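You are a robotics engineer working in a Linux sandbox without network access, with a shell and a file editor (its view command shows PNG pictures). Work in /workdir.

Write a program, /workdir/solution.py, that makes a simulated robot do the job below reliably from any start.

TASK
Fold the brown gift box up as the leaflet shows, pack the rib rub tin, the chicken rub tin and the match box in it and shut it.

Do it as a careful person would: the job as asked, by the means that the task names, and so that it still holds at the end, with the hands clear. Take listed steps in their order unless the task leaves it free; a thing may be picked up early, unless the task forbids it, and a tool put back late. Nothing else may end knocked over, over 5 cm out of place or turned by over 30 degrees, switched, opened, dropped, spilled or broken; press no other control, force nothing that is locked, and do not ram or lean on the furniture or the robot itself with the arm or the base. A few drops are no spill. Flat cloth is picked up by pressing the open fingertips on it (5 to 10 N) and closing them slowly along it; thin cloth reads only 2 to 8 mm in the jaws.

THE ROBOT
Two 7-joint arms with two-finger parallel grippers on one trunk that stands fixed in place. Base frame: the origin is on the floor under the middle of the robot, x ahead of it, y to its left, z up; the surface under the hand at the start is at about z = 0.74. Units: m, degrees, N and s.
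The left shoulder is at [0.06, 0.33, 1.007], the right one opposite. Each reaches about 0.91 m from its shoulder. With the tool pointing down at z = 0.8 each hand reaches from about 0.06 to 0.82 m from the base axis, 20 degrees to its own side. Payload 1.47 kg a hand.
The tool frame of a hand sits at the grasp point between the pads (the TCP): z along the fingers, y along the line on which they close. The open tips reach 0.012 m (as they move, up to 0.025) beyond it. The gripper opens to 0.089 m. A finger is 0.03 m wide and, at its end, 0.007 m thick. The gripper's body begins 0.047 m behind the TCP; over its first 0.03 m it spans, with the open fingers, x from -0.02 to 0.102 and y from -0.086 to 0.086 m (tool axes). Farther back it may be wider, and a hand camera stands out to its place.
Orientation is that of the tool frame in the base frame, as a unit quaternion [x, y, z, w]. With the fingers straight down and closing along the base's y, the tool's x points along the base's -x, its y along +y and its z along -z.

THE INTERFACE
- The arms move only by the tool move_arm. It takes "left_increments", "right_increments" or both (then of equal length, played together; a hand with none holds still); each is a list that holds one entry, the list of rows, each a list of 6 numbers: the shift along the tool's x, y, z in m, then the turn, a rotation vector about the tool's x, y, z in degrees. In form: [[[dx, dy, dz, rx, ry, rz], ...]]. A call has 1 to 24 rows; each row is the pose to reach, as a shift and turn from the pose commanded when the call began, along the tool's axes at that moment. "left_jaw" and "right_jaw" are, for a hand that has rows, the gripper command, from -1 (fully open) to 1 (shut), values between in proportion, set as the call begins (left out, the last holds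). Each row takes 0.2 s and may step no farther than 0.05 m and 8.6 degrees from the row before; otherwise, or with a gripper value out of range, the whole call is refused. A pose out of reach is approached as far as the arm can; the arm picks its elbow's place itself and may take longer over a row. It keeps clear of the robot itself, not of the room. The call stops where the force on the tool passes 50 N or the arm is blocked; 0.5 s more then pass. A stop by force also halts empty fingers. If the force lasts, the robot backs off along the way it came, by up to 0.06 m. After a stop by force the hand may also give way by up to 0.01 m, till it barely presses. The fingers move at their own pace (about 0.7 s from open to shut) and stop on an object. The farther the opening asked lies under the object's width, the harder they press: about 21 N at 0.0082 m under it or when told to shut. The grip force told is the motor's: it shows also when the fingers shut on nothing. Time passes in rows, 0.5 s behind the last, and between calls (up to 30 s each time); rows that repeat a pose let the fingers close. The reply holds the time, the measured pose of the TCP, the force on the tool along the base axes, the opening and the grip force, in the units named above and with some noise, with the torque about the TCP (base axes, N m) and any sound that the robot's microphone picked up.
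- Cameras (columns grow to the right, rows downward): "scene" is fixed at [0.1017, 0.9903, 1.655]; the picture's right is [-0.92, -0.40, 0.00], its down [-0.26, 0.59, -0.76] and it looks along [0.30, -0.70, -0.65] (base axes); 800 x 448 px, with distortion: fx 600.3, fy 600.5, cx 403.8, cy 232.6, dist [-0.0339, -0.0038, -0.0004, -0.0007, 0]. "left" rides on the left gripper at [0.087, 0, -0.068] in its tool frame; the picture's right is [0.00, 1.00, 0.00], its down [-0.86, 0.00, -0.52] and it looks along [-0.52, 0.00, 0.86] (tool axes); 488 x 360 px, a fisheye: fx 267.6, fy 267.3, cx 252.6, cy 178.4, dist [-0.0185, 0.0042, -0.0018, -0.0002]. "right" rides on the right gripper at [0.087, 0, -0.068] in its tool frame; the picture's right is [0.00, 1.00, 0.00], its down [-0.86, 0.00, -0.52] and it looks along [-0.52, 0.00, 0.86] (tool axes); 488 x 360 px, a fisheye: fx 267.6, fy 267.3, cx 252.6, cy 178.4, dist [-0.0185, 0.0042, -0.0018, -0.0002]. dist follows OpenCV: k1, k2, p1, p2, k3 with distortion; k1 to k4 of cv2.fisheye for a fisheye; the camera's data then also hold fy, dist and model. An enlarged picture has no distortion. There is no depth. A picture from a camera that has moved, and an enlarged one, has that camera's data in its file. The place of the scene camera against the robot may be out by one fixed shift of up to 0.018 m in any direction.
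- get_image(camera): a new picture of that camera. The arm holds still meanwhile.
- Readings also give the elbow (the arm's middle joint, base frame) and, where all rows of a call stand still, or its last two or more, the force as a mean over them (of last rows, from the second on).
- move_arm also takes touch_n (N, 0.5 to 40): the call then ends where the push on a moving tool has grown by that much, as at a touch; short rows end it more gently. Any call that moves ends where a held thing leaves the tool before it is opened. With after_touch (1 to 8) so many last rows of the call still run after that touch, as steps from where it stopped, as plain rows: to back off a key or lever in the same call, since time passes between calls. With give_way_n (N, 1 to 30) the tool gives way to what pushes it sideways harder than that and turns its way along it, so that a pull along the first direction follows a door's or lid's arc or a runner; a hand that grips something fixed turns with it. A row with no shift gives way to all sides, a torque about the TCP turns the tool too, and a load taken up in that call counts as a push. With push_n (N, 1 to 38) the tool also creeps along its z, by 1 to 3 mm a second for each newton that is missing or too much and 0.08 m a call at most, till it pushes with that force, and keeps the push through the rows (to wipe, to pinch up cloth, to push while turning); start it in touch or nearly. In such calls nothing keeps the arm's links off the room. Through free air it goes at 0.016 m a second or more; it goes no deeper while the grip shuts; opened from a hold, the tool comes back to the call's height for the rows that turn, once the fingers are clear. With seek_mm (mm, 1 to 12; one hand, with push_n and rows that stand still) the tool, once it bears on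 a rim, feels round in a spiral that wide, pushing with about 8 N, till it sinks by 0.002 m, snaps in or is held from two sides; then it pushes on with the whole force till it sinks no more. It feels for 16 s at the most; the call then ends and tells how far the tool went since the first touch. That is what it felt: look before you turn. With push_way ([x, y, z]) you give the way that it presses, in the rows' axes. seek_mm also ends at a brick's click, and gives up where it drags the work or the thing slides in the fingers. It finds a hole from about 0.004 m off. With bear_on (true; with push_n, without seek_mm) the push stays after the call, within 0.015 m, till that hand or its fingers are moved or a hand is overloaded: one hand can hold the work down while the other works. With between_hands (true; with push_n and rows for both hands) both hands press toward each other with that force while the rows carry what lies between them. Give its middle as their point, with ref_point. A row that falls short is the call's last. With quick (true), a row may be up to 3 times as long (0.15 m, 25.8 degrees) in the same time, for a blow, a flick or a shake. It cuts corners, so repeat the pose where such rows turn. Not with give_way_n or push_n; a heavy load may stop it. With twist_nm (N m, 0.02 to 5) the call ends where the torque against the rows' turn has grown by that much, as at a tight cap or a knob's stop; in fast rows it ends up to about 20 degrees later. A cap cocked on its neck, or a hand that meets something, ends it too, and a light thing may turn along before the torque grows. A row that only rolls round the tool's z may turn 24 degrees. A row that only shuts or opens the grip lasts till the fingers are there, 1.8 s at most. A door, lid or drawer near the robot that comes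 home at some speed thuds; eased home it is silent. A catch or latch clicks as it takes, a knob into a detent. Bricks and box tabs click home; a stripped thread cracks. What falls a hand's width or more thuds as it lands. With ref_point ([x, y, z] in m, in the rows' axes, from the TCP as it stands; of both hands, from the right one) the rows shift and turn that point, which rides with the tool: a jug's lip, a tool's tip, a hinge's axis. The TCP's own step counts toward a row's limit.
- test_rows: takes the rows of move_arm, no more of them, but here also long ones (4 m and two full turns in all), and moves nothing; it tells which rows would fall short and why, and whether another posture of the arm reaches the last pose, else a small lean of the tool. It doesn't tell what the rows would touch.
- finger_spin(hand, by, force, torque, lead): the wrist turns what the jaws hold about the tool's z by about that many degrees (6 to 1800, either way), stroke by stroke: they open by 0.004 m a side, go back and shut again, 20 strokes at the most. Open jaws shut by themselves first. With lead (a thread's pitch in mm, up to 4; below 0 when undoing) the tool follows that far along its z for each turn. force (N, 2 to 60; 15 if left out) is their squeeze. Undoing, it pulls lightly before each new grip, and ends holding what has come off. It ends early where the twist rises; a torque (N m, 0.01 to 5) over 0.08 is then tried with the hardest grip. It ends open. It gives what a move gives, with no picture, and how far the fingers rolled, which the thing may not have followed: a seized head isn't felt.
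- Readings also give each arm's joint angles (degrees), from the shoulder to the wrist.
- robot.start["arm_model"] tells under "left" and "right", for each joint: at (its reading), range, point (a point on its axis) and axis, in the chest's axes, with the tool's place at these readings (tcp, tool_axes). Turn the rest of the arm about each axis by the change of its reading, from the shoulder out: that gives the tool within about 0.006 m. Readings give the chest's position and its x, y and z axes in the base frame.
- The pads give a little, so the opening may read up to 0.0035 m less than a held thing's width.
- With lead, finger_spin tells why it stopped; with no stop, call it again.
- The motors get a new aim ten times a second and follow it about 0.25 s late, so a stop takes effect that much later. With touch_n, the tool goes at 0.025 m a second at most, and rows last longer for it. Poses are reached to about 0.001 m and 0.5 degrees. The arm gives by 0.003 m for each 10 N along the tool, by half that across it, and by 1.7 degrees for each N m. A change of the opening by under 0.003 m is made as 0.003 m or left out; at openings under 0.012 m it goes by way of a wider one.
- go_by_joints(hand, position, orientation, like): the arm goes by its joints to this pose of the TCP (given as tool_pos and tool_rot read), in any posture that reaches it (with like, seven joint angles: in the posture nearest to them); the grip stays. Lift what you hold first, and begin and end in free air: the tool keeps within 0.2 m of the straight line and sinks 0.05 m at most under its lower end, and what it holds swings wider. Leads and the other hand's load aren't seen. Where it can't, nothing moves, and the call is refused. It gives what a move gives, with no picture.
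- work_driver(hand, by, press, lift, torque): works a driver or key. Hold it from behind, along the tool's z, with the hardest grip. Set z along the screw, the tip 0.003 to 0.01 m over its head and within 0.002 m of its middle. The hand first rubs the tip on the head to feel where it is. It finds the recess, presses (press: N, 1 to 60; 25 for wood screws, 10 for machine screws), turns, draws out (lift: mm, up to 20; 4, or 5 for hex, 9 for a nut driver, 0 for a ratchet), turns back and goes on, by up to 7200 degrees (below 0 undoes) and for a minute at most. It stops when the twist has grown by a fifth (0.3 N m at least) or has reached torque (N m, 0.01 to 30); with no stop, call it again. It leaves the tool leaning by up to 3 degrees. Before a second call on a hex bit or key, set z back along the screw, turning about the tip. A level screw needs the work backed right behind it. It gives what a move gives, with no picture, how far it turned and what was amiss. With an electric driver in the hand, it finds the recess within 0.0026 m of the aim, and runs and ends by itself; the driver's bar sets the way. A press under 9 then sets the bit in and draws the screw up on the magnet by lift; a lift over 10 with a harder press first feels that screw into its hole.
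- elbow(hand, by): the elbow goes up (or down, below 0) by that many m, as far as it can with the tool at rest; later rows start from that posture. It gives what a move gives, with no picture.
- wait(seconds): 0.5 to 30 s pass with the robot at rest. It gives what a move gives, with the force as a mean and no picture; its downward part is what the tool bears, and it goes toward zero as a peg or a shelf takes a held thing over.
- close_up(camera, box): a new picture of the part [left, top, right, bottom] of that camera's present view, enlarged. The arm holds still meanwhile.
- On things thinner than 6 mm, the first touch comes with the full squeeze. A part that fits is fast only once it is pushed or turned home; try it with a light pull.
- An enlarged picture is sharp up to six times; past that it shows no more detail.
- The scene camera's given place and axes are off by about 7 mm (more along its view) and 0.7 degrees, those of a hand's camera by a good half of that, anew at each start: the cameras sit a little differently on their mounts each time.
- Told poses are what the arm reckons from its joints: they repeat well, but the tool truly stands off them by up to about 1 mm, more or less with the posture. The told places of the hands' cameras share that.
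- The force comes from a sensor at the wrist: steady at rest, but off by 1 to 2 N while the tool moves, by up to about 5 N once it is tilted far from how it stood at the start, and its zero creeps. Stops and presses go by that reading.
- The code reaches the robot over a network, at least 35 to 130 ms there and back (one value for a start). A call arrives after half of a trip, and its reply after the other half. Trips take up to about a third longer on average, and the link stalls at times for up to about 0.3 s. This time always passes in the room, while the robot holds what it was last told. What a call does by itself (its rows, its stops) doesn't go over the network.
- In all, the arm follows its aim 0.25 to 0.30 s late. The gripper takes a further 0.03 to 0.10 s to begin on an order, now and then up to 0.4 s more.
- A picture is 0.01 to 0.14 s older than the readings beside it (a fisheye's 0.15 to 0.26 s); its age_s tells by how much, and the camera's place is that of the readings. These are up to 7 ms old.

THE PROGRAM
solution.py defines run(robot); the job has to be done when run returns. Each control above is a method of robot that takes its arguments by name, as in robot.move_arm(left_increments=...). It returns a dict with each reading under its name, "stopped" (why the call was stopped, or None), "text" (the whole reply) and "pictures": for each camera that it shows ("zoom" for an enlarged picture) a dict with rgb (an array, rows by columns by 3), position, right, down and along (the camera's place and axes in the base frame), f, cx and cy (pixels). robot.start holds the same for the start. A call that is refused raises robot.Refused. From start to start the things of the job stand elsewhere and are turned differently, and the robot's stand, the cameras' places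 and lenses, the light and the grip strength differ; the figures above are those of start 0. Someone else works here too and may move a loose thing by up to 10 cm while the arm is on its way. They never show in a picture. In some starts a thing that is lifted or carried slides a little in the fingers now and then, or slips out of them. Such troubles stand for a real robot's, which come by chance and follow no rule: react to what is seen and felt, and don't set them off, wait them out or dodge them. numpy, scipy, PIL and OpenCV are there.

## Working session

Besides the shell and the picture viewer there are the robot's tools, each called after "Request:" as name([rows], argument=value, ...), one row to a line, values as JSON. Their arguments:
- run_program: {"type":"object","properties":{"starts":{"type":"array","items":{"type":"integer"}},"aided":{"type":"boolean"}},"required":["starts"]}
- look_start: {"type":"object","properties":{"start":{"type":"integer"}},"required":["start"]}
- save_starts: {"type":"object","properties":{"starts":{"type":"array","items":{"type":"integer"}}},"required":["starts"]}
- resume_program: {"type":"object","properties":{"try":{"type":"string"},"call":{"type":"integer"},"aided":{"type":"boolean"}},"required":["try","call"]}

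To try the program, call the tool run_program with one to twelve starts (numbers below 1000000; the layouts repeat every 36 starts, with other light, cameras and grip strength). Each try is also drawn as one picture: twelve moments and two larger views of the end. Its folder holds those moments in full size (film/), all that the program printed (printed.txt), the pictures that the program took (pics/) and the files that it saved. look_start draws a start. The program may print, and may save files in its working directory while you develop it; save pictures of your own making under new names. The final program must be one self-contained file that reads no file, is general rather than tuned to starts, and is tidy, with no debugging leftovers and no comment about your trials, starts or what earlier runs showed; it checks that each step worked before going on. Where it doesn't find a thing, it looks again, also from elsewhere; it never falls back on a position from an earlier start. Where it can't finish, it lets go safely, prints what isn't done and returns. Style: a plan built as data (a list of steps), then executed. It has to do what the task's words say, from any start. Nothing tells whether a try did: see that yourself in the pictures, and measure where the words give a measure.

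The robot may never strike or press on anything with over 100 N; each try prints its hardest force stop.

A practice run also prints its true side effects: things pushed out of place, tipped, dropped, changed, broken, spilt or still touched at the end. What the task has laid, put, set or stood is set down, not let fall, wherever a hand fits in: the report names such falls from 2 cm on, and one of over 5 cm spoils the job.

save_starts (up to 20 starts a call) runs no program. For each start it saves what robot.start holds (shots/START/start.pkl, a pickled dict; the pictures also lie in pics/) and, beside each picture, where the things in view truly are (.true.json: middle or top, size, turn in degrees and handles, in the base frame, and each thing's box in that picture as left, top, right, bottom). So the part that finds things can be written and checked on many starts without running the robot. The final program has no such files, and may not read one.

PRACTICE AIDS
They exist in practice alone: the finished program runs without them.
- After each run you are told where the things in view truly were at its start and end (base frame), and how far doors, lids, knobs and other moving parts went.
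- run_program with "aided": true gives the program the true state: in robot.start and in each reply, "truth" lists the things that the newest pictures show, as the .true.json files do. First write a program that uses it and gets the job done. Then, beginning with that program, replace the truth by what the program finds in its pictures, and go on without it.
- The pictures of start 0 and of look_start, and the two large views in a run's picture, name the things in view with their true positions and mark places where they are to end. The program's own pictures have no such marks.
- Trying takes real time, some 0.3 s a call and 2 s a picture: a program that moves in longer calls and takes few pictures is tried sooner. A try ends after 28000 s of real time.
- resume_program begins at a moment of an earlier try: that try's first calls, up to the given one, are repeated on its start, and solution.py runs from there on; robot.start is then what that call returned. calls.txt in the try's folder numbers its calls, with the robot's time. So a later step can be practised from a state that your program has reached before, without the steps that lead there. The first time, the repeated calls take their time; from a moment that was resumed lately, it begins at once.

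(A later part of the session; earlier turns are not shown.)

View /tmp/m0.png

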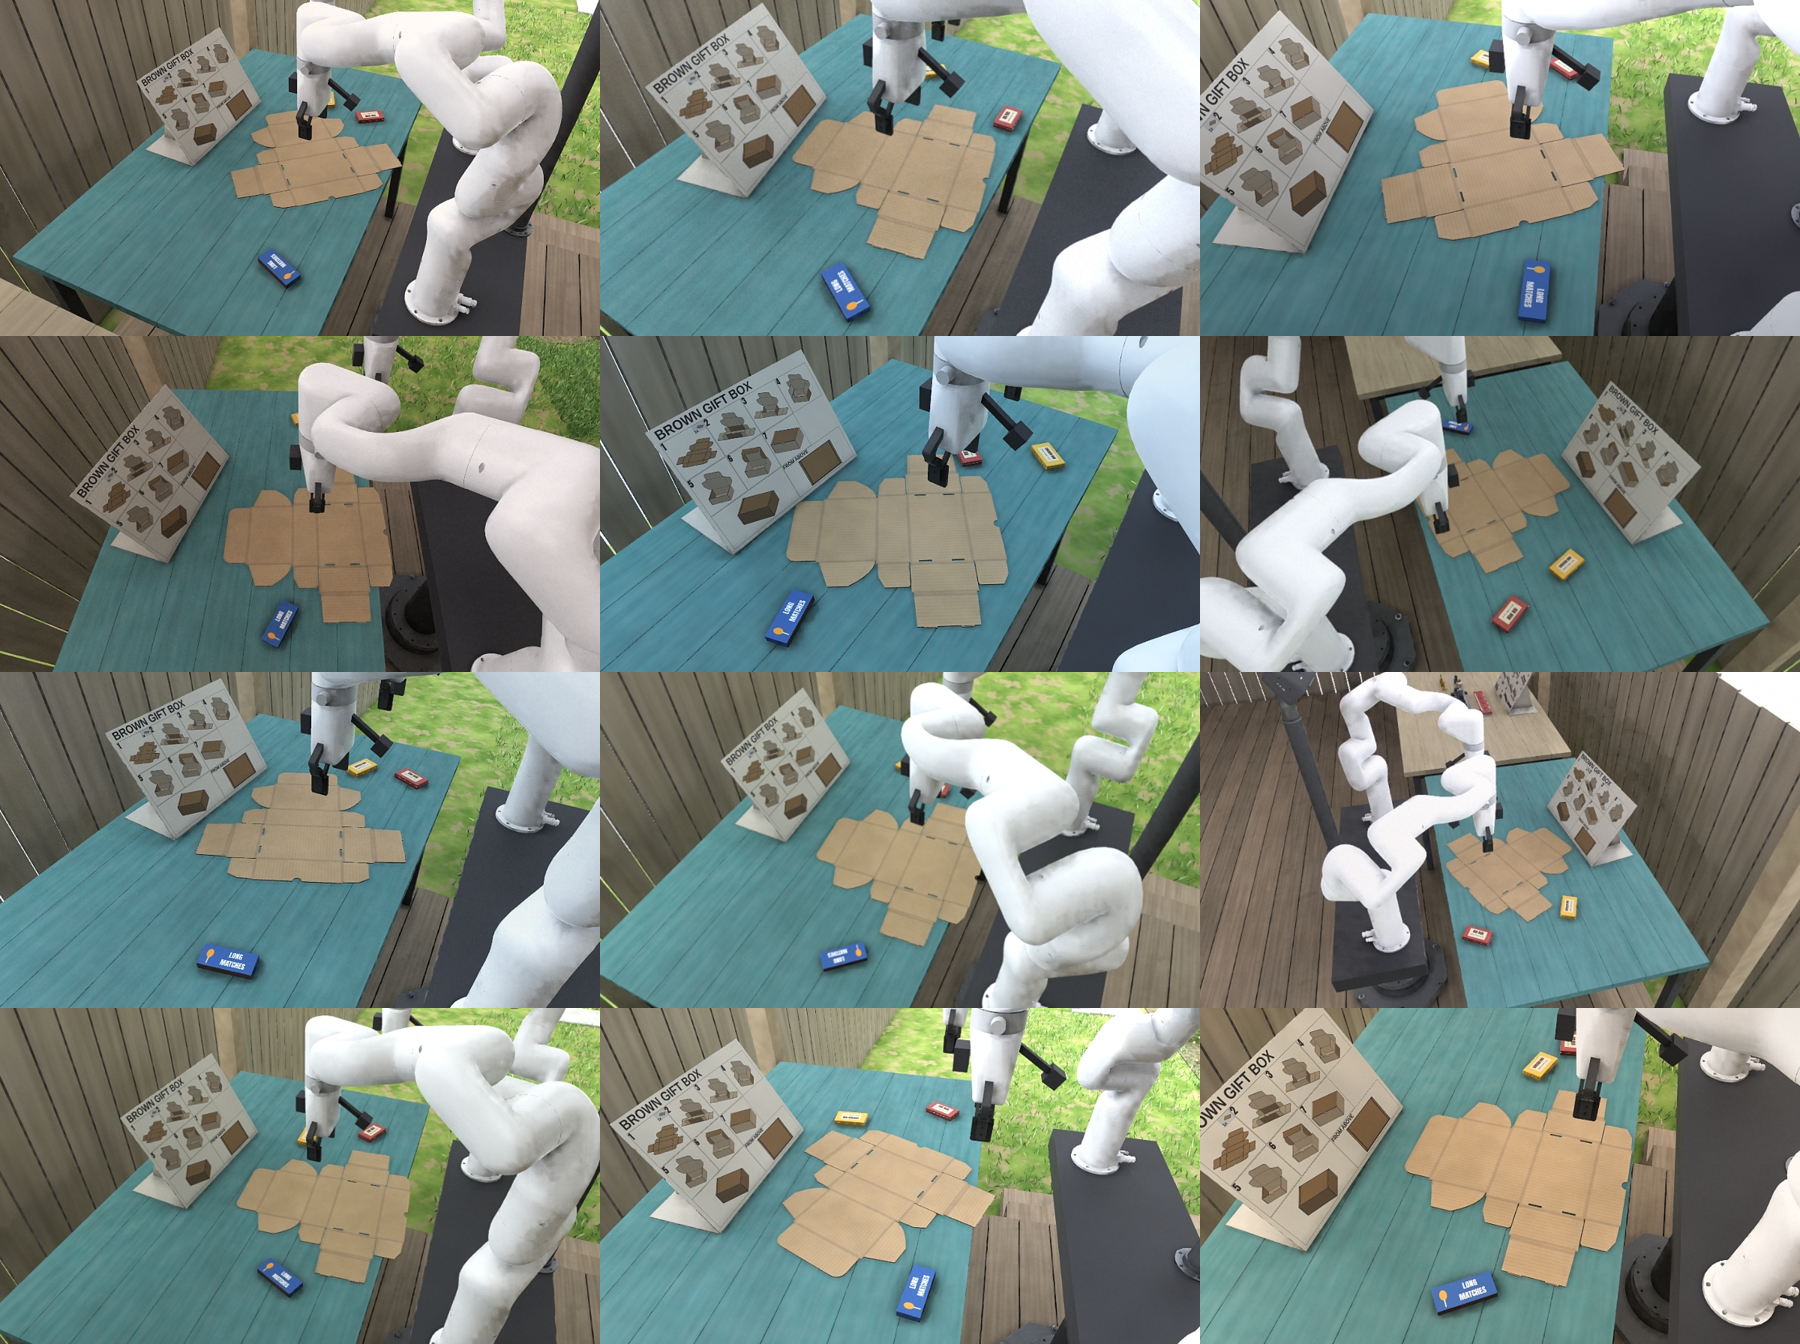

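View /tmp/m1.png

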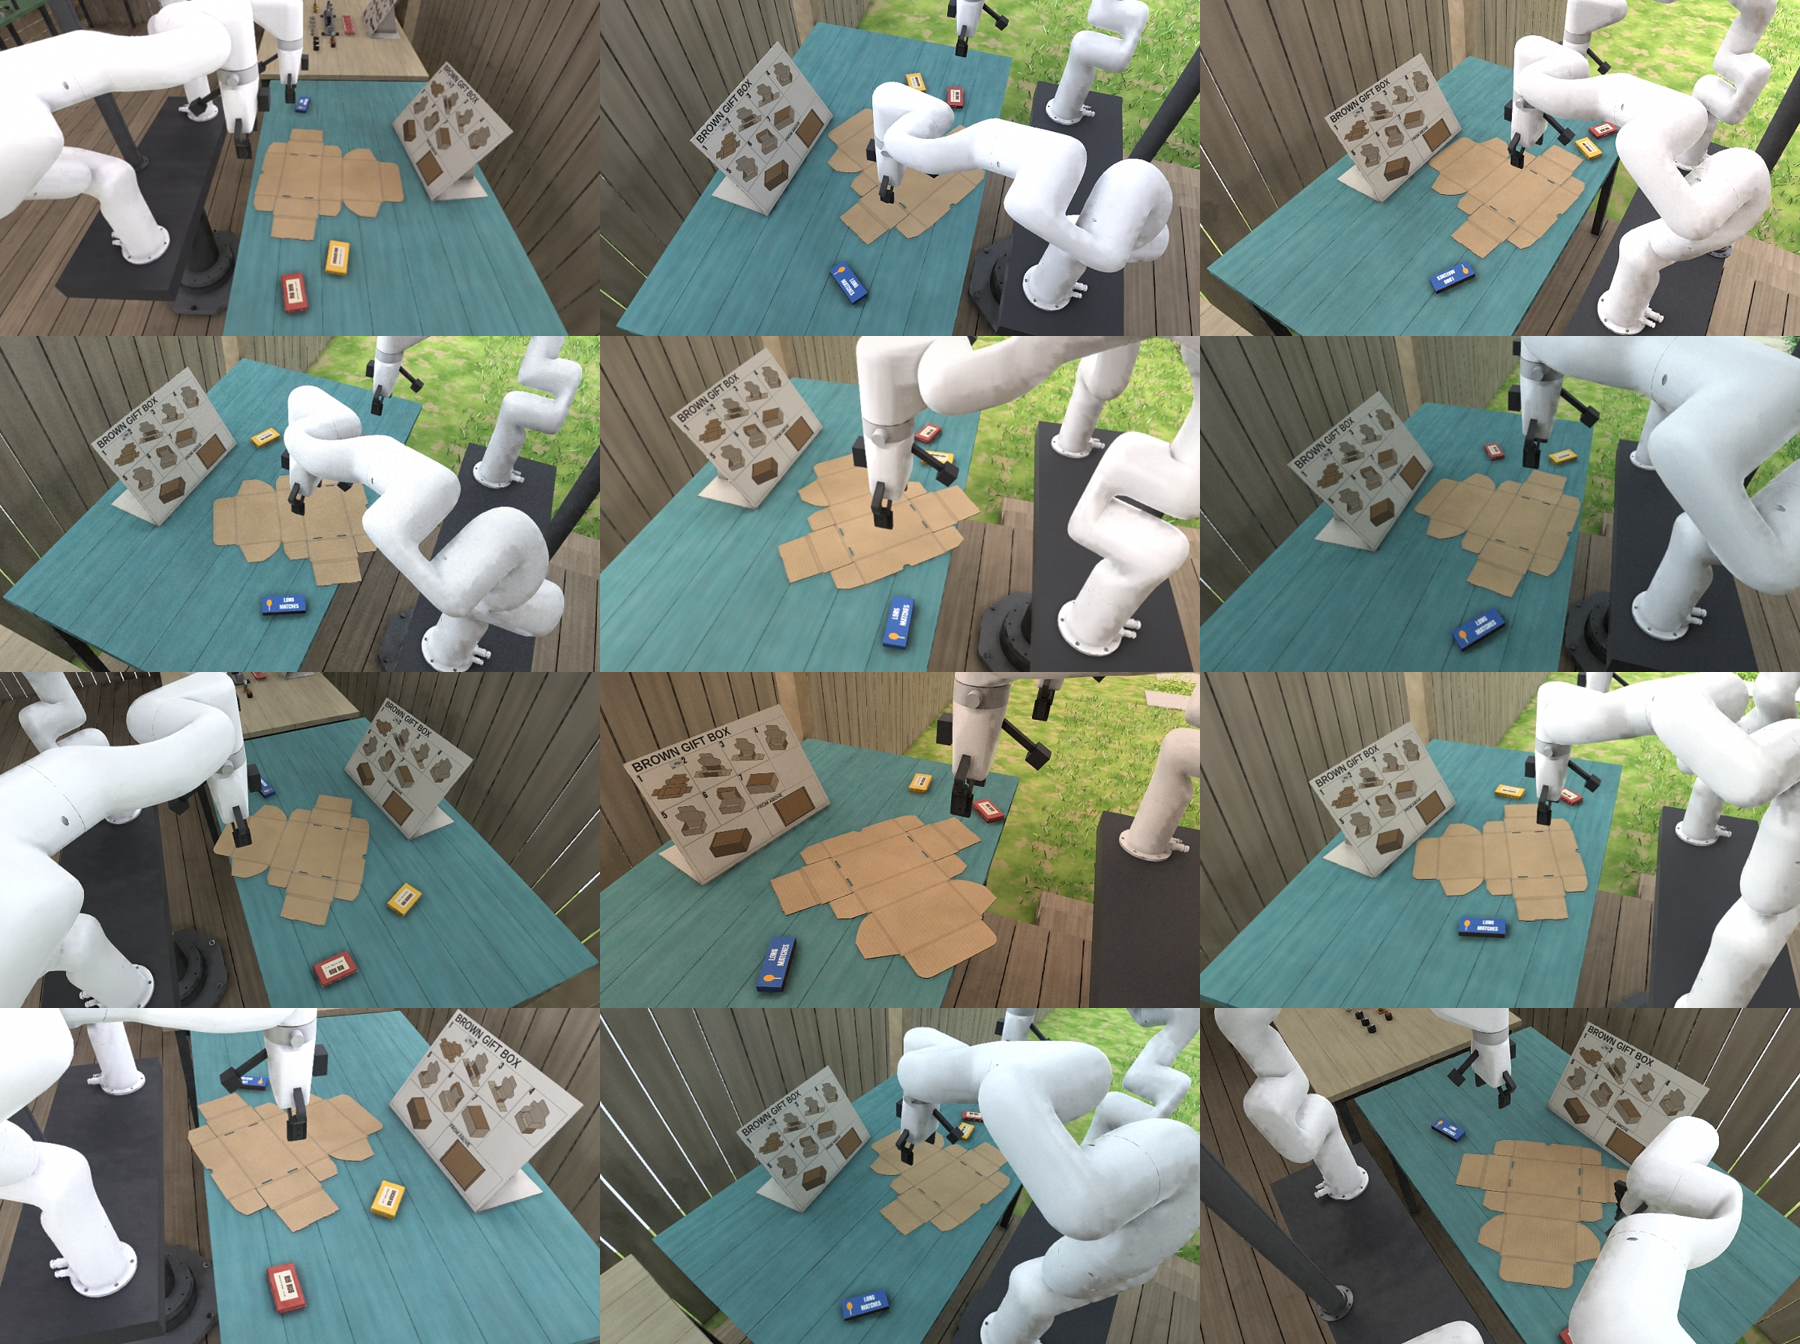

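View /tmp/m2.png

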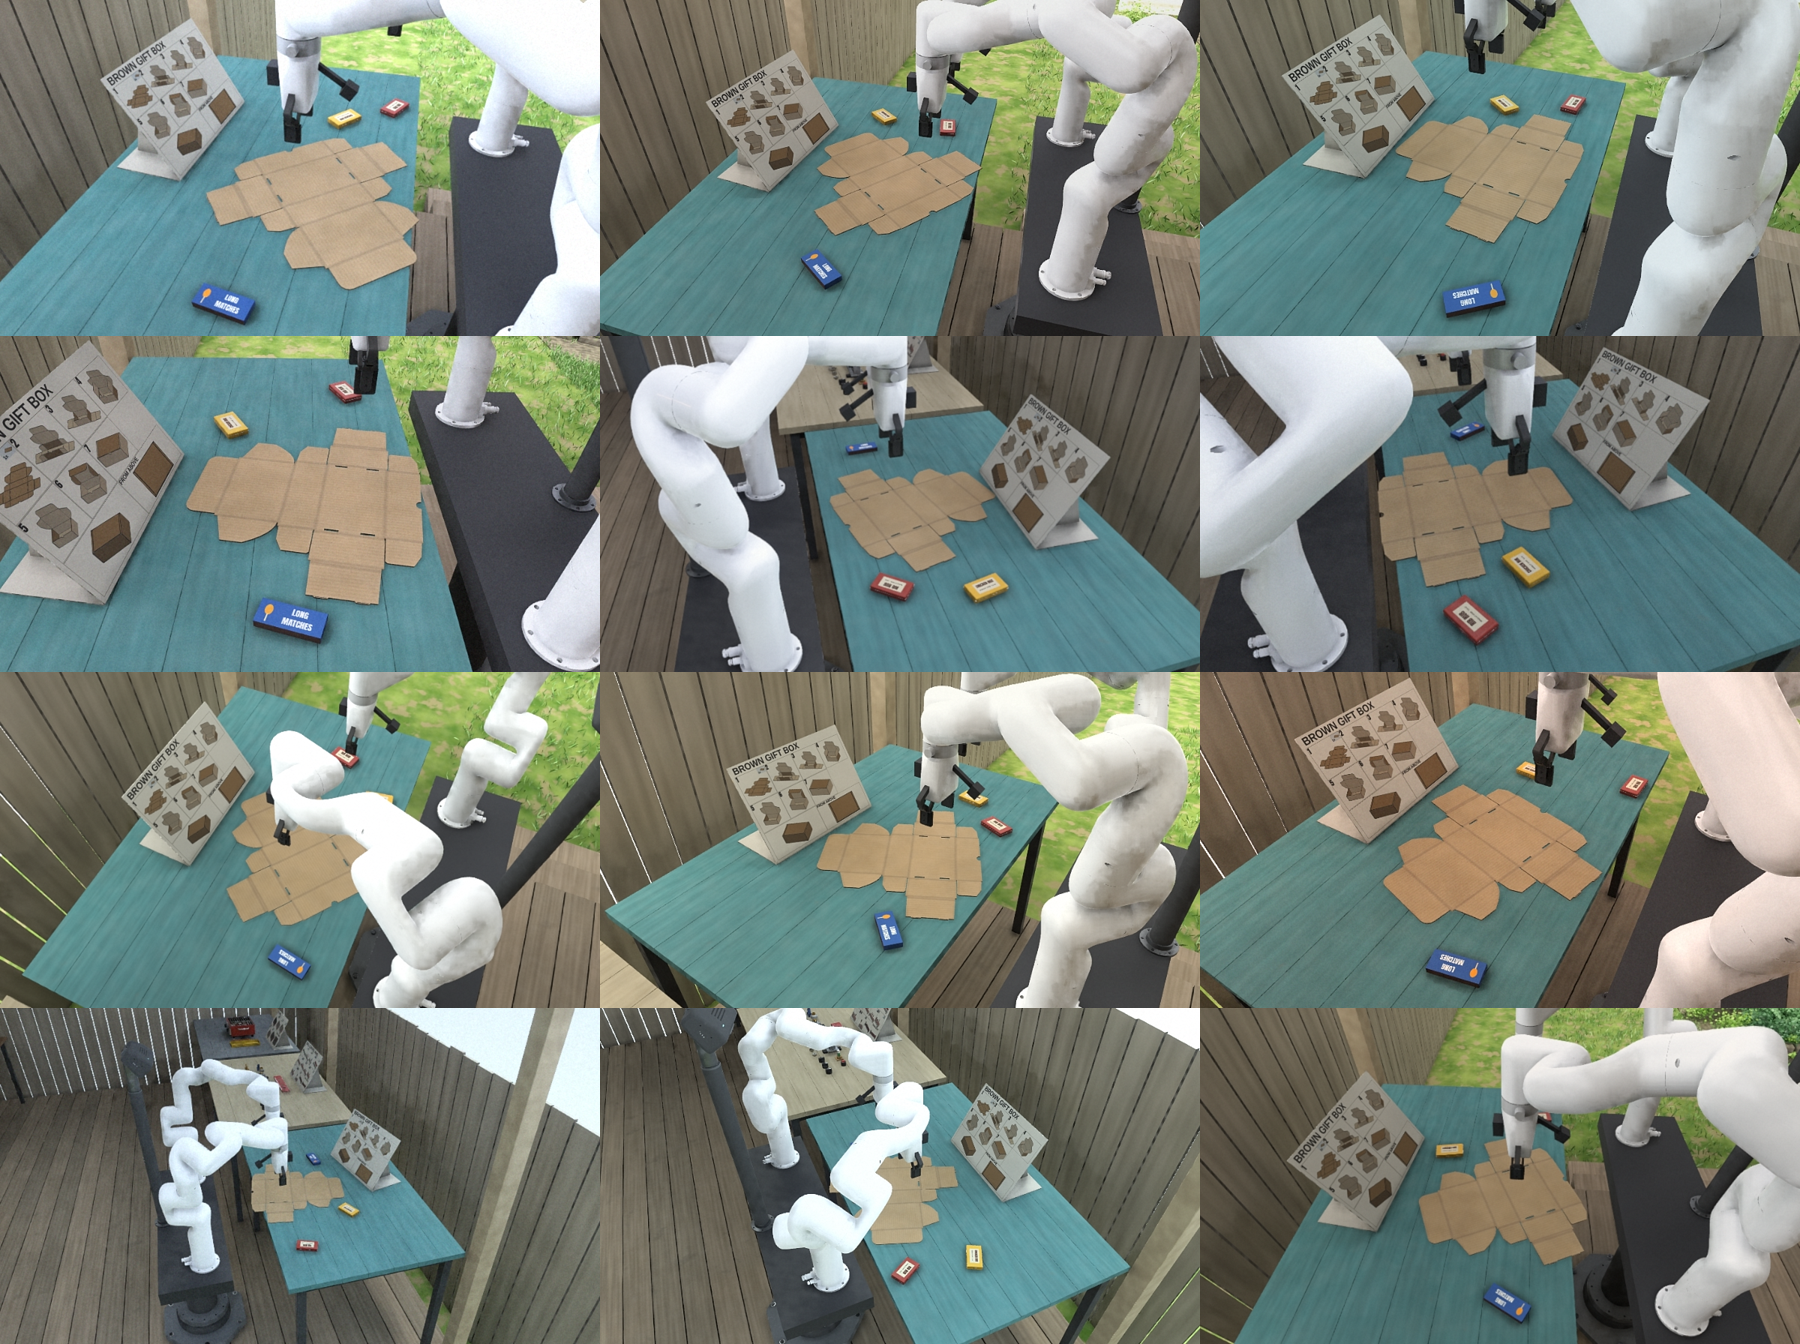

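```bash
cd /workdir; cat > solution.py <<'EOF'
import numpy as np
from PIL import Image
def run(robot):
    print([k for k in dir(robot) if not k.startswith('_')])
    for t in robot.start.get('truth', []): print(t)
    for i,b in enumerate([[50,10,350,290],[50,60,200,200],[180,10,330,150],[80,150,230,290],[200,90,350,230],[240,140,560,400],[400,40,580,220]]):
        r=robot.close_up(camera='scene',box=b)
        print(r['text'])
        p=r['pictures']['zoom']
        print({a:(b if a!='rgb' else b.shape) for a,b in p.items()})
    r=robot.close_up(camera='left',box=[0,180,488,360])
    print(r['text'])
    print({a:(b if a!='rgb' else b.shape) for a,b in r['pictures']['zoom'].items()})
    r=robot.move_arm(left_increments=[[[0,0,0,0,0,0]]*4],left_jaw=1)
    print(r['text'], list(r.keys()), list(r['pictures'].keys()))
    r=robot.close_up(camera='scene',box=[400,40,580,220])
    r=robot.get_image(camera='left')
EOF
```

```text
(no output)
```

Request:
run_program(starts=[4], aided=true)

```text
start 4: the program ran to its end; ended at 3 s after 11 calls; force stops 0; side effects: none; picture: runs/003_start4/film.png
truly, at the start (base frame, m): brown gift box middle [0.516, 0.047, 0.741], turned -55.0 degrees; rib rub tin middle [0.584, -0.22, 0.748], turned -42.0 degrees; brown gift box inside top [0.52, 0.049, 0.743], turned -55.0 degrees; chicken rub tin middle [0.397, -0.325, 0.748], turned 138.0 degrees; match box middle [0.628, 0.412, 0.748], turned -75.0 degrees; brown gift box right front ear middle [0.512, -0.122, 0.741], turned to -0.0 degrees (shut 90.0, open 0.0); brown gift box left outer wall middle [0.432, 0.165, 0.741], turned to 0.0 degrees (shut 90.0, open 0.0); brown gift box left wall top middle [0.409, 0.197, 0.741], turned to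 0.0 degrees (shut 90.0, open 0.0); brown gift box front wall middle [0.433, -0.013, 0.741], turned to 0.0 degrees (shut 90.0, open 0.0); brown gift box left inner wall middle [0.387, 0.229, 0.741], turned to 0.0 degrees (shut 90.0, open 0.0); brown gift box left back ear middle [0.521, 0.216, 0.741], turned to 0.0 degrees (shut 90.0, open 0.0); brown gift box left front ear middle [0.355, 0.098, 0.741], turned to -0.0 degrees (shut 90.0, open 0.0); brown gift box right outer wall middle [0.6, -0.072, 0.741], turned to -0.0 degrees (shut 90.0, open 0.0); brown gift box right wall top middle [0.623, -0.104, 0.741], turned to 0.0 degrees (shut 90.0, open 0.0); brown gift box right inner wall middle [0.646, -0.136, 0.741], turned to 0.0 degrees (shut 90.0, open 0.0); brown gift box back wall middle [0.6, 0.106, 0.741], turned to -0.0 degrees (shut 90.0, open 0.0)
truly, at the end (base frame, m): brown gift box middle [0.516, 0.047, 0.741], turned -55.0 degrees; rib rub tin middle [0.584, -0.22, 0.748], turned -42.0 degrees; brown gift box inside top [0.52, 0.049, 0.743], turned -55.0 degrees; chicken rub tin middle [0.397, -0.325, 0.748], turned 138.0 degrees; match box middle [0.628, 0.412, 0.748], turned -75.0 degrees; brown gift box right front ear middle [0.512, -0.122, 0.741], turned to -0.0 degrees (shut 90.0, open 0.0); brown gift box left outer wall middle [0.432, 0.165, 0.741], turned to 0.0 degrees (shut 90.0, open 0.0); brown gift box left wall top middle [0.409, 0.197, 0.741], turned to 0.0 degrees (shut 90.0, open 0.0); brown gift box front wall middle [0.433, -0.013, 0.741], turned to 0.0 degrees (shut 90.0, open 0.0); brown gift box left inner wall middle [0.387, 0.229, 0.741], turned to 0.0 degrees (shut 90.0, open 0.0); brown gift box left back ear middle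 [0.521, 0.216, 0.741], turned to 0.0 degrees (shut 90.0, open 0.0); brown gift box left front ear middle [0.355, 0.098, 0.741], turned to -0.0 degrees (shut 90.0, open 0.0); brown gift box right outer wall middle [0.6, -0.072, 0.741], turned to -0.0 degrees (shut 90.0, open 0.0); brown gift box right wall top middle [0.623, -0.104, 0.741], turned to 0.0 degrees (shut 90.0, open 0.0); brown gift box right inner wall middle [0.646, -0.136, 0.741], turned to 0.0 degrees (shut 90.0, open 0.0); brown gift box back wall middle [0.6, 0.106, 0.741], turned to -0.0 degrees (shut 90.0, open 0.0)
truly, parts that move: brown gift box right front ear turns from 90 (shut) to 0 (open) degrees: -0 at the start, -0 to -0 on the way, -0 at the end; brown gift box left outer wall turns from 90 (shut) to 0 (open) degrees: 0 at the start, 0 to 0 on the way, 0 at the end; brown gift box left wall top turns from 90 (shut) to 0 (open) degrees: 0 at the start, 0 to 0 on the way, 0 at the end; brown gift box front wall turns from 90 (shut) to 0 (open) degrees: 0 at the start, 0 to 0 on the way, 0 at the end; brown gift box left inner wall turns from 90 (shut) to 0 (open) degrees: 0 at the start, 0 to 0 on the way, 0 at the end; brown gift box left back ear turns from 90 (shut) to 0 (open) degrees: 0 at the start, 0 to 0 on the way, 0 at the end; brown gift box left front ear turns from 90 (shut) to 0 (open) degrees: -0 at the start, -0 to -0 on the way, -0 at the end; brown gift box right outer wall turns from 90 (shut) to 0 (open) degrees: -0 at the start, -0 to -0 on the way, -0 at the end
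nd cy of its own
{'position': array([0.1954, 0.6642, 1.5033]), 'right': array([-0.8292, -0.5589,  0.    ]), 'down': array([-0.4024,  0.5971, -0.694 ]), 'along': array([ 0.3879, -0.5755, -0.72  ]), 'f': 1910.5, 'cx': 811.5, 'cy': 456.1, 'age_s': 0.12, 'rgb': (448, 800, 3)}
1.72 times; it has an f, cx and cy of its own
{'position': array([0.1954, 0.6642, 1.5033]), 'right': array([-0.8292, -0.5589,  0.    ]), 'down': array([-0.4024,  0.5971, -0.694 ]), 'along': array([ 0.3879, -0.5755, -0.72  ]), 'f': 1029.6, 'cx': 406.2, 'cy': 159.2, 'age_s': 0.11, 'rgb': (448, 800, 3)}
2.47 times; it has an f, cx and cy of its own
{'position': array([0.1954, 0.6642, 1.5033]), 'right': array([-0.8292, -0.5589,  0.    ]), 'down': array([-0.4024,  0.5971, -0.694 ]), 'along': array([ 0.3879, -0.5755, -0.72  ]), 'f': 1483.8, 'cx': 185.3, 'cy': 479.0, 'age_s': 0.113, 'rgb': (448, 800, 3)}
0.43 times; it has an f, cx and cy of its own
{'position': array([0.3411, 0.1752, 1.1285]), 'right': array([-1.e-04,  1.e+00, -9.e-04]), 'down': array([8.563e-01, 5.000e-04, 5.166e-01]), 'along': array([ 5.166e-01, -7.000e-04, -8.563e-01]), 'f': 113.8, 'cx': 243.8, 'cy': 243.8, 'age_s': 0.204, 'rgb': (488, 488, 3)}
time: 2.6
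left_tool_pos: [0.4278, 0.175, 1.0601]
left_tool_rot: [0.0, 1.0, 0.0, 0.0]
left_contact_force: [-0.1, -0.1, -0.2]
left_mean force: [0.0, -0.01, -0.03]
left_torque: [0.01, -0.02, 0.0]
left_opening: 0.0
left_grip_force: 22.9
left_joint angles: [39.3, -16.1, -14.2, 117.6, -4.0, 78.0, -153.6]
left_elbow: [0.043, 0.3599, 1.3031]
right_tool_pos: [0.4422, -0.1357, 1.041]
right_tool_rot: [0.0, 1.0, 0.0, -0.001]
right_contact_force: [-0.1, 0.0, 0.0]
right_mean force: [-0.04, 0.02, -0.01]
right_torque: [0.0, -0.01, 0.0]
right_opening: 0.0888
right_grip_force: 0.1
right_joint angles: [55.3, -10.9, -25.9, 115.1, -4.9, 74.9, -148.9]
right_elbow: [0.0739, -0.3501, 1.3041]
left joints allow a turn about the tool's z of: [20.0, -340.0]
chest position: [0.0001, -0.0, 1.007]
chest axes: [[1.0, 0.0, 0.0], [0.0, 1.0, 0.0], [0.0, 0.0, 1.0]] ['stopped', 'text', 'time', 'left_tool_pos', 'left_tool_rot', 'left_contact_force', 'left_mean force', 'left_torque', 'left_opening', 'left_grip_force', 'left_joint angles', 'left_elbow', 'right_tool_pos', 'right_tool_rot', 'right_contact_force', 'right_mean force', 'right_torque', 'right_opening', 'right_grip_force', 'right_joint angles', 'right_elbow', "left joints allow a turn about the tool's z of", 'chest position', 'chest axes', 'truth', 'pictures'] []
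```

```bash
cd /workdir; ls -R runs | head -70; head -c 5000 runs/003_start4/printed.txt; cat runs/003_start4/calls.txt
```

```text
runs:
003_start4

runs/003_start4:
calls.txt
film
film.png
pics
printed.txt
solution.py

runs/003_start4/film:
00_0s.png
01_0s.png
02_0s.png
03_0s.png
04_0s.png
05_0s.png
06_3s.png
07_3s.png
08_3s.png
09_3s.png
10_3s.png
11_3s.png

runs/003_start4/pics:
000_left.json
000_left.png
000_right.json
000_right.png
000_scene.json
000_scene.png
001_zoom.json
001_zoom.png
002_zoom.json
002_zoom.png
003_zoom.json
003_zoom.png
004_zoom.json
004_zoom.png
005_zoom.json
005_zoom.png
006_zoom.json
006_zoom.png
007_zoom.json
007_zoom.png
008_zoom.json
008_zoom.png
010_zoom.json
010_zoom.png
011_left.json
011_left.png
['Refused', 'start']
{'name': 'brown gift box', 'centre': [0.516, 0.047, 0.741], 'size': [0.216, 0.133, 0.003], 'yaw': -55.0, 'tilt': 0, 'foot_top_z': [0.74, 0.743]}
{'name': 'rib rub tin', 'centre': [0.584, -0.22, 0.748], 'size': [0.094, 0.054, 0.016], 'yaw': -42.0, 'tilt': 0, 'foot_top_z': [0.74, 0.756]}
{'name': 'brown gift box inside', 'top': [0.52, 0.049, 0.743], 'size': [0.172, 0.106], 'yaw': -55.0}
{'name': 'chicken rub tin', 'centre': [0.397, -0.325, 0.748], 'size': [0.094, 0.054, 0.016], 'yaw': 138.0, 'tilt': 0, 'foot_top_z': [0.74, 0.756]}
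{'name': 'match box', 'centre': [0.628, 0.412, 0.748], 'size': [0.11, 0.046, 0.016], 'yaw': -75.0, 'tilt': 0, 'foot_top_z': [0.74, 0.756]}
{'name': 'brown gift box right front ear', 'centre': [0.512, -0.122, 0.741], 'handles': [[0.529, -0.14, 0.741]], 'moves': 'turns', 'axis': [-0.82, -0.58, 0.0], 'pivot': [0.493, -0.099, 0.741], 'now': -0.0, 'shut_open': [90.0, 0.0]}
{'name': 'brown gift box left outer wall', 'centre': [0.432, 0.165, 0.741], 'moves': 'turns', 'axis': [0.82, 0.58, 0.0], 'pivot': [0.454, 0.135, 0.741], 'now': 0.0, 'shut_open': [90.0, 0.0]}
{'name': 'brown gift box left wall top', 'centre': [0.409, 0.197, 0.741], 'moves': 'turns', 'axis': [0.82, 0.58, 0.0], 'pivot': [0.411, 0.194, 0.741], 'now': 0.0, 'shut_open': [90.0, 0.0]}
{'name': 'brown gift box front wall', 'centre': [0.433, -0.013, 0.741], 'moves': 'turns', 'axis': [-0.58, 0.82, 0.0], 'pivot': [0.462, 0.008, 0.741], 'now': 0.0, 'shut_open': [90.0, 0.0]}
{'name': 'brown gift box left inner wall', 'centre': [0.387, 0.229, 0.741], 'handles': [[0.37, 0.252, 0.741]], 'moves': 'turns', 'axis': [0.82, 0.58, 0.0], 'pivot': [0.407, 0.2, 0.741], 'now': 0.0, 'shut_open': [90.0, 0.0]}
{'name': 'brown gift box left back ear', 'centre': [0.521, 0.216, 0.741], 'handles': [[0.504, 0.233, 0.741]], 'moves': 'turns', 'axis': [0.82, 0.58, 0.0], 'pivot': [0.54, 0.192, 0.741], 'now': 0.0, 'shut_open': [90.0, 0.0]}
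{'name': 'brown gift box left front ear', 'centre': [0.355, 0.098, 0.741], 'handles': [[0.344, 0.12, 0.741]], 'moves': 'turns', 'axis': [0.82, 0.58, 0.0], 'pivot': [0.371, 0.072, 0.741], 'now': -0.0, 'shut_open': [90.0, 0.0]}
{'name': 'brown gift box right outer wall', 'centre': [0.6, -0.072, 0.741], 'moves': 'turns', 'axis': [-0.82, -0.58, 0.0], 'pivot': [0.579, -0.042, 0.741], 'now': -0.0, 'shut_open': [90.0, 0.0]}
{'name': 'brown gift box right wall top', 'centre': [0.623, -0.104, 0.741], 'moves': 'turns', 'axis': [-0.82, -0.58, 0.0], 'pivot': [0.621, -0.101, 0.741], 'now': 0.0, 'shut_open': [90.0, 0.0]}
{'name': 'brown gift box right inner wall', 'centre': [0.646, -0.136, 0.741], 'handles': [[0.663, -0.159, 0.741]], 'moves': 'turns', 'axis': [-0.82, -0.58, 0.0], 'pivot': [0.625, -0.107, 0.741], 'now': 0.0, 'shut_open': [90.0, 0.0]}
{'name': 'brown gift box back wall', 'centre': [0.6, 0.106, 0.741], 'moves': 'turns', 'axis': [0.58, -0.82, 0.0], 'pivot': [0.571, 0.085, 0.741], 'now': -0.0, 'shut_open': [90.0, 0.0]}
1.58 times; it has an f, cx and cy of its own
{'position': array([0.1954, 0.6642, 1.5033]), 'right': array([-0.8292, -0.5589,  0.    ]), 'down': array([-0.4024,  0.5971, -0.694 ]), 'along': array([ 0.3879, -0.5755, -0.72  ]), 'f': 945.5, 'cx': 669.7, 'cy': 356.3, 'age_s': 0.118, 'rgb': (448, 800, 3)}
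3.15 times; it has an f, cx and cy of its own
{'position': array([0.1954, 0.6642, 1.5033]), 'right': array([-0.8292, -0.5589,  0.    ]), 'down': array([-0.4024,  0.5971, -0.694 ]), 'along': array([ 0.3879, -0.5755, -0.72  ]), 'f': 1888.8, 'cx': 1286.3, 'cy': 550.7, 'age_s': 0.111, 'rgb': (448, 800, 3)}
3.16 times; it has an f, cx and cy of its own
{'position': array([0.1954, 0.6642, 1.5033]), 'right': array([-0.8292, -0.5589,  0.    ]), 'down': array([-0.4024,  0.5971, -0.694 ]), 'along': array([ 0.3879, -0.5755, -0.72  ]), 'f': 1896.7, 'cx': 873.2, 'cy': 709.1, 'age_s': 0.114, 'rgb': (448, 800, 3)}
3.17 times; it has an f, cx and cy of its own
{'position': array([0.1954, 0.6642, 1.5033]), 'right': array([-0.8292, -0.5589,  0.    ]), 'down': array([-0.4024,  0.5971, -0.694 ]), 'along': array([ 0.3879, -0.5755, -0.72  ]), 'f': 1902.5, 'cx': 1194.1, 'cy': 264.1, 'age_s': 0.127, 'rgb': (448, 800, 3)}
3.18 times; it has an f, cx and cy of its own
{'position': array([0.1954, 0.6642, 1.5033]), 'right': array([-0.8292, -0.5589,  0.    ]), 'down': array([-0.4024,  0.5971, -0.694 ]), 'along': array([ 0.3879, -0.5755, -0.72  ]), 'f': 1910.5, 'cx': 811.5, 'cy': 456.1, 'age_s': 0.12, 'rgb': (448, 800, 3)}
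1.72 times; it has an f, cx and cy of its own
{'position': array([0.1954, 0.6642, 1.5033]), 'right': array([-0.8292, -0.5589,  0.    ]), 'down': array([-0.4024,  0.5971, -0.694 ]), 'along': array([ 0.3879, -0.5755, -0.72  ]), 'f': 1029.6, 'cx': 406.2, 'cy': 159.2, 'age_s': 0.11, 'rgb': (448, 800, 3)}
2.47 times; it has an f, cx and cy of its own
{'position': array([0.1954, 0.6642, 1.5033]), 'right': array([-0.8292, -0.5589,  0.    ]), 'down': array([-0.4024,  0.5971, -0.694 ]), 'along': array([ 0.3879, -1 0.1 s close_up
2 0.1 s close_up
3 0.2 s close_up
4 0.3 s close_up
5 0.3 s close_up
6 0.4 s close_up
7 0.5 s close_up
8 0.6 s close_up
9 2.6 s move_arm
10 2.6 s close_up
11 2.8 s get_image
```

```bash
cd /workdir/runs/003_start4/pics; python3 -c "
from PIL import Image
W=Image.new('RGB',(1600,896))
for i,n in enumerate([2,3,4,5]):
    W.paste(Image.open(f'00{n}_zoom.png'),((i%2)*800,(i//2)*448))
W.save('/tmp/a.png')
W=Image.new('RGB',(1600,936))
for i,n in enumerate(['006_zoom','007_zoom','010_zoom','011_left']):
    W.paste(Image.open(f'{n}.png'),((i%2)*800,(i//2)*448))
W.save('/tmp/b.png')
"
```

```text
(no output)
```

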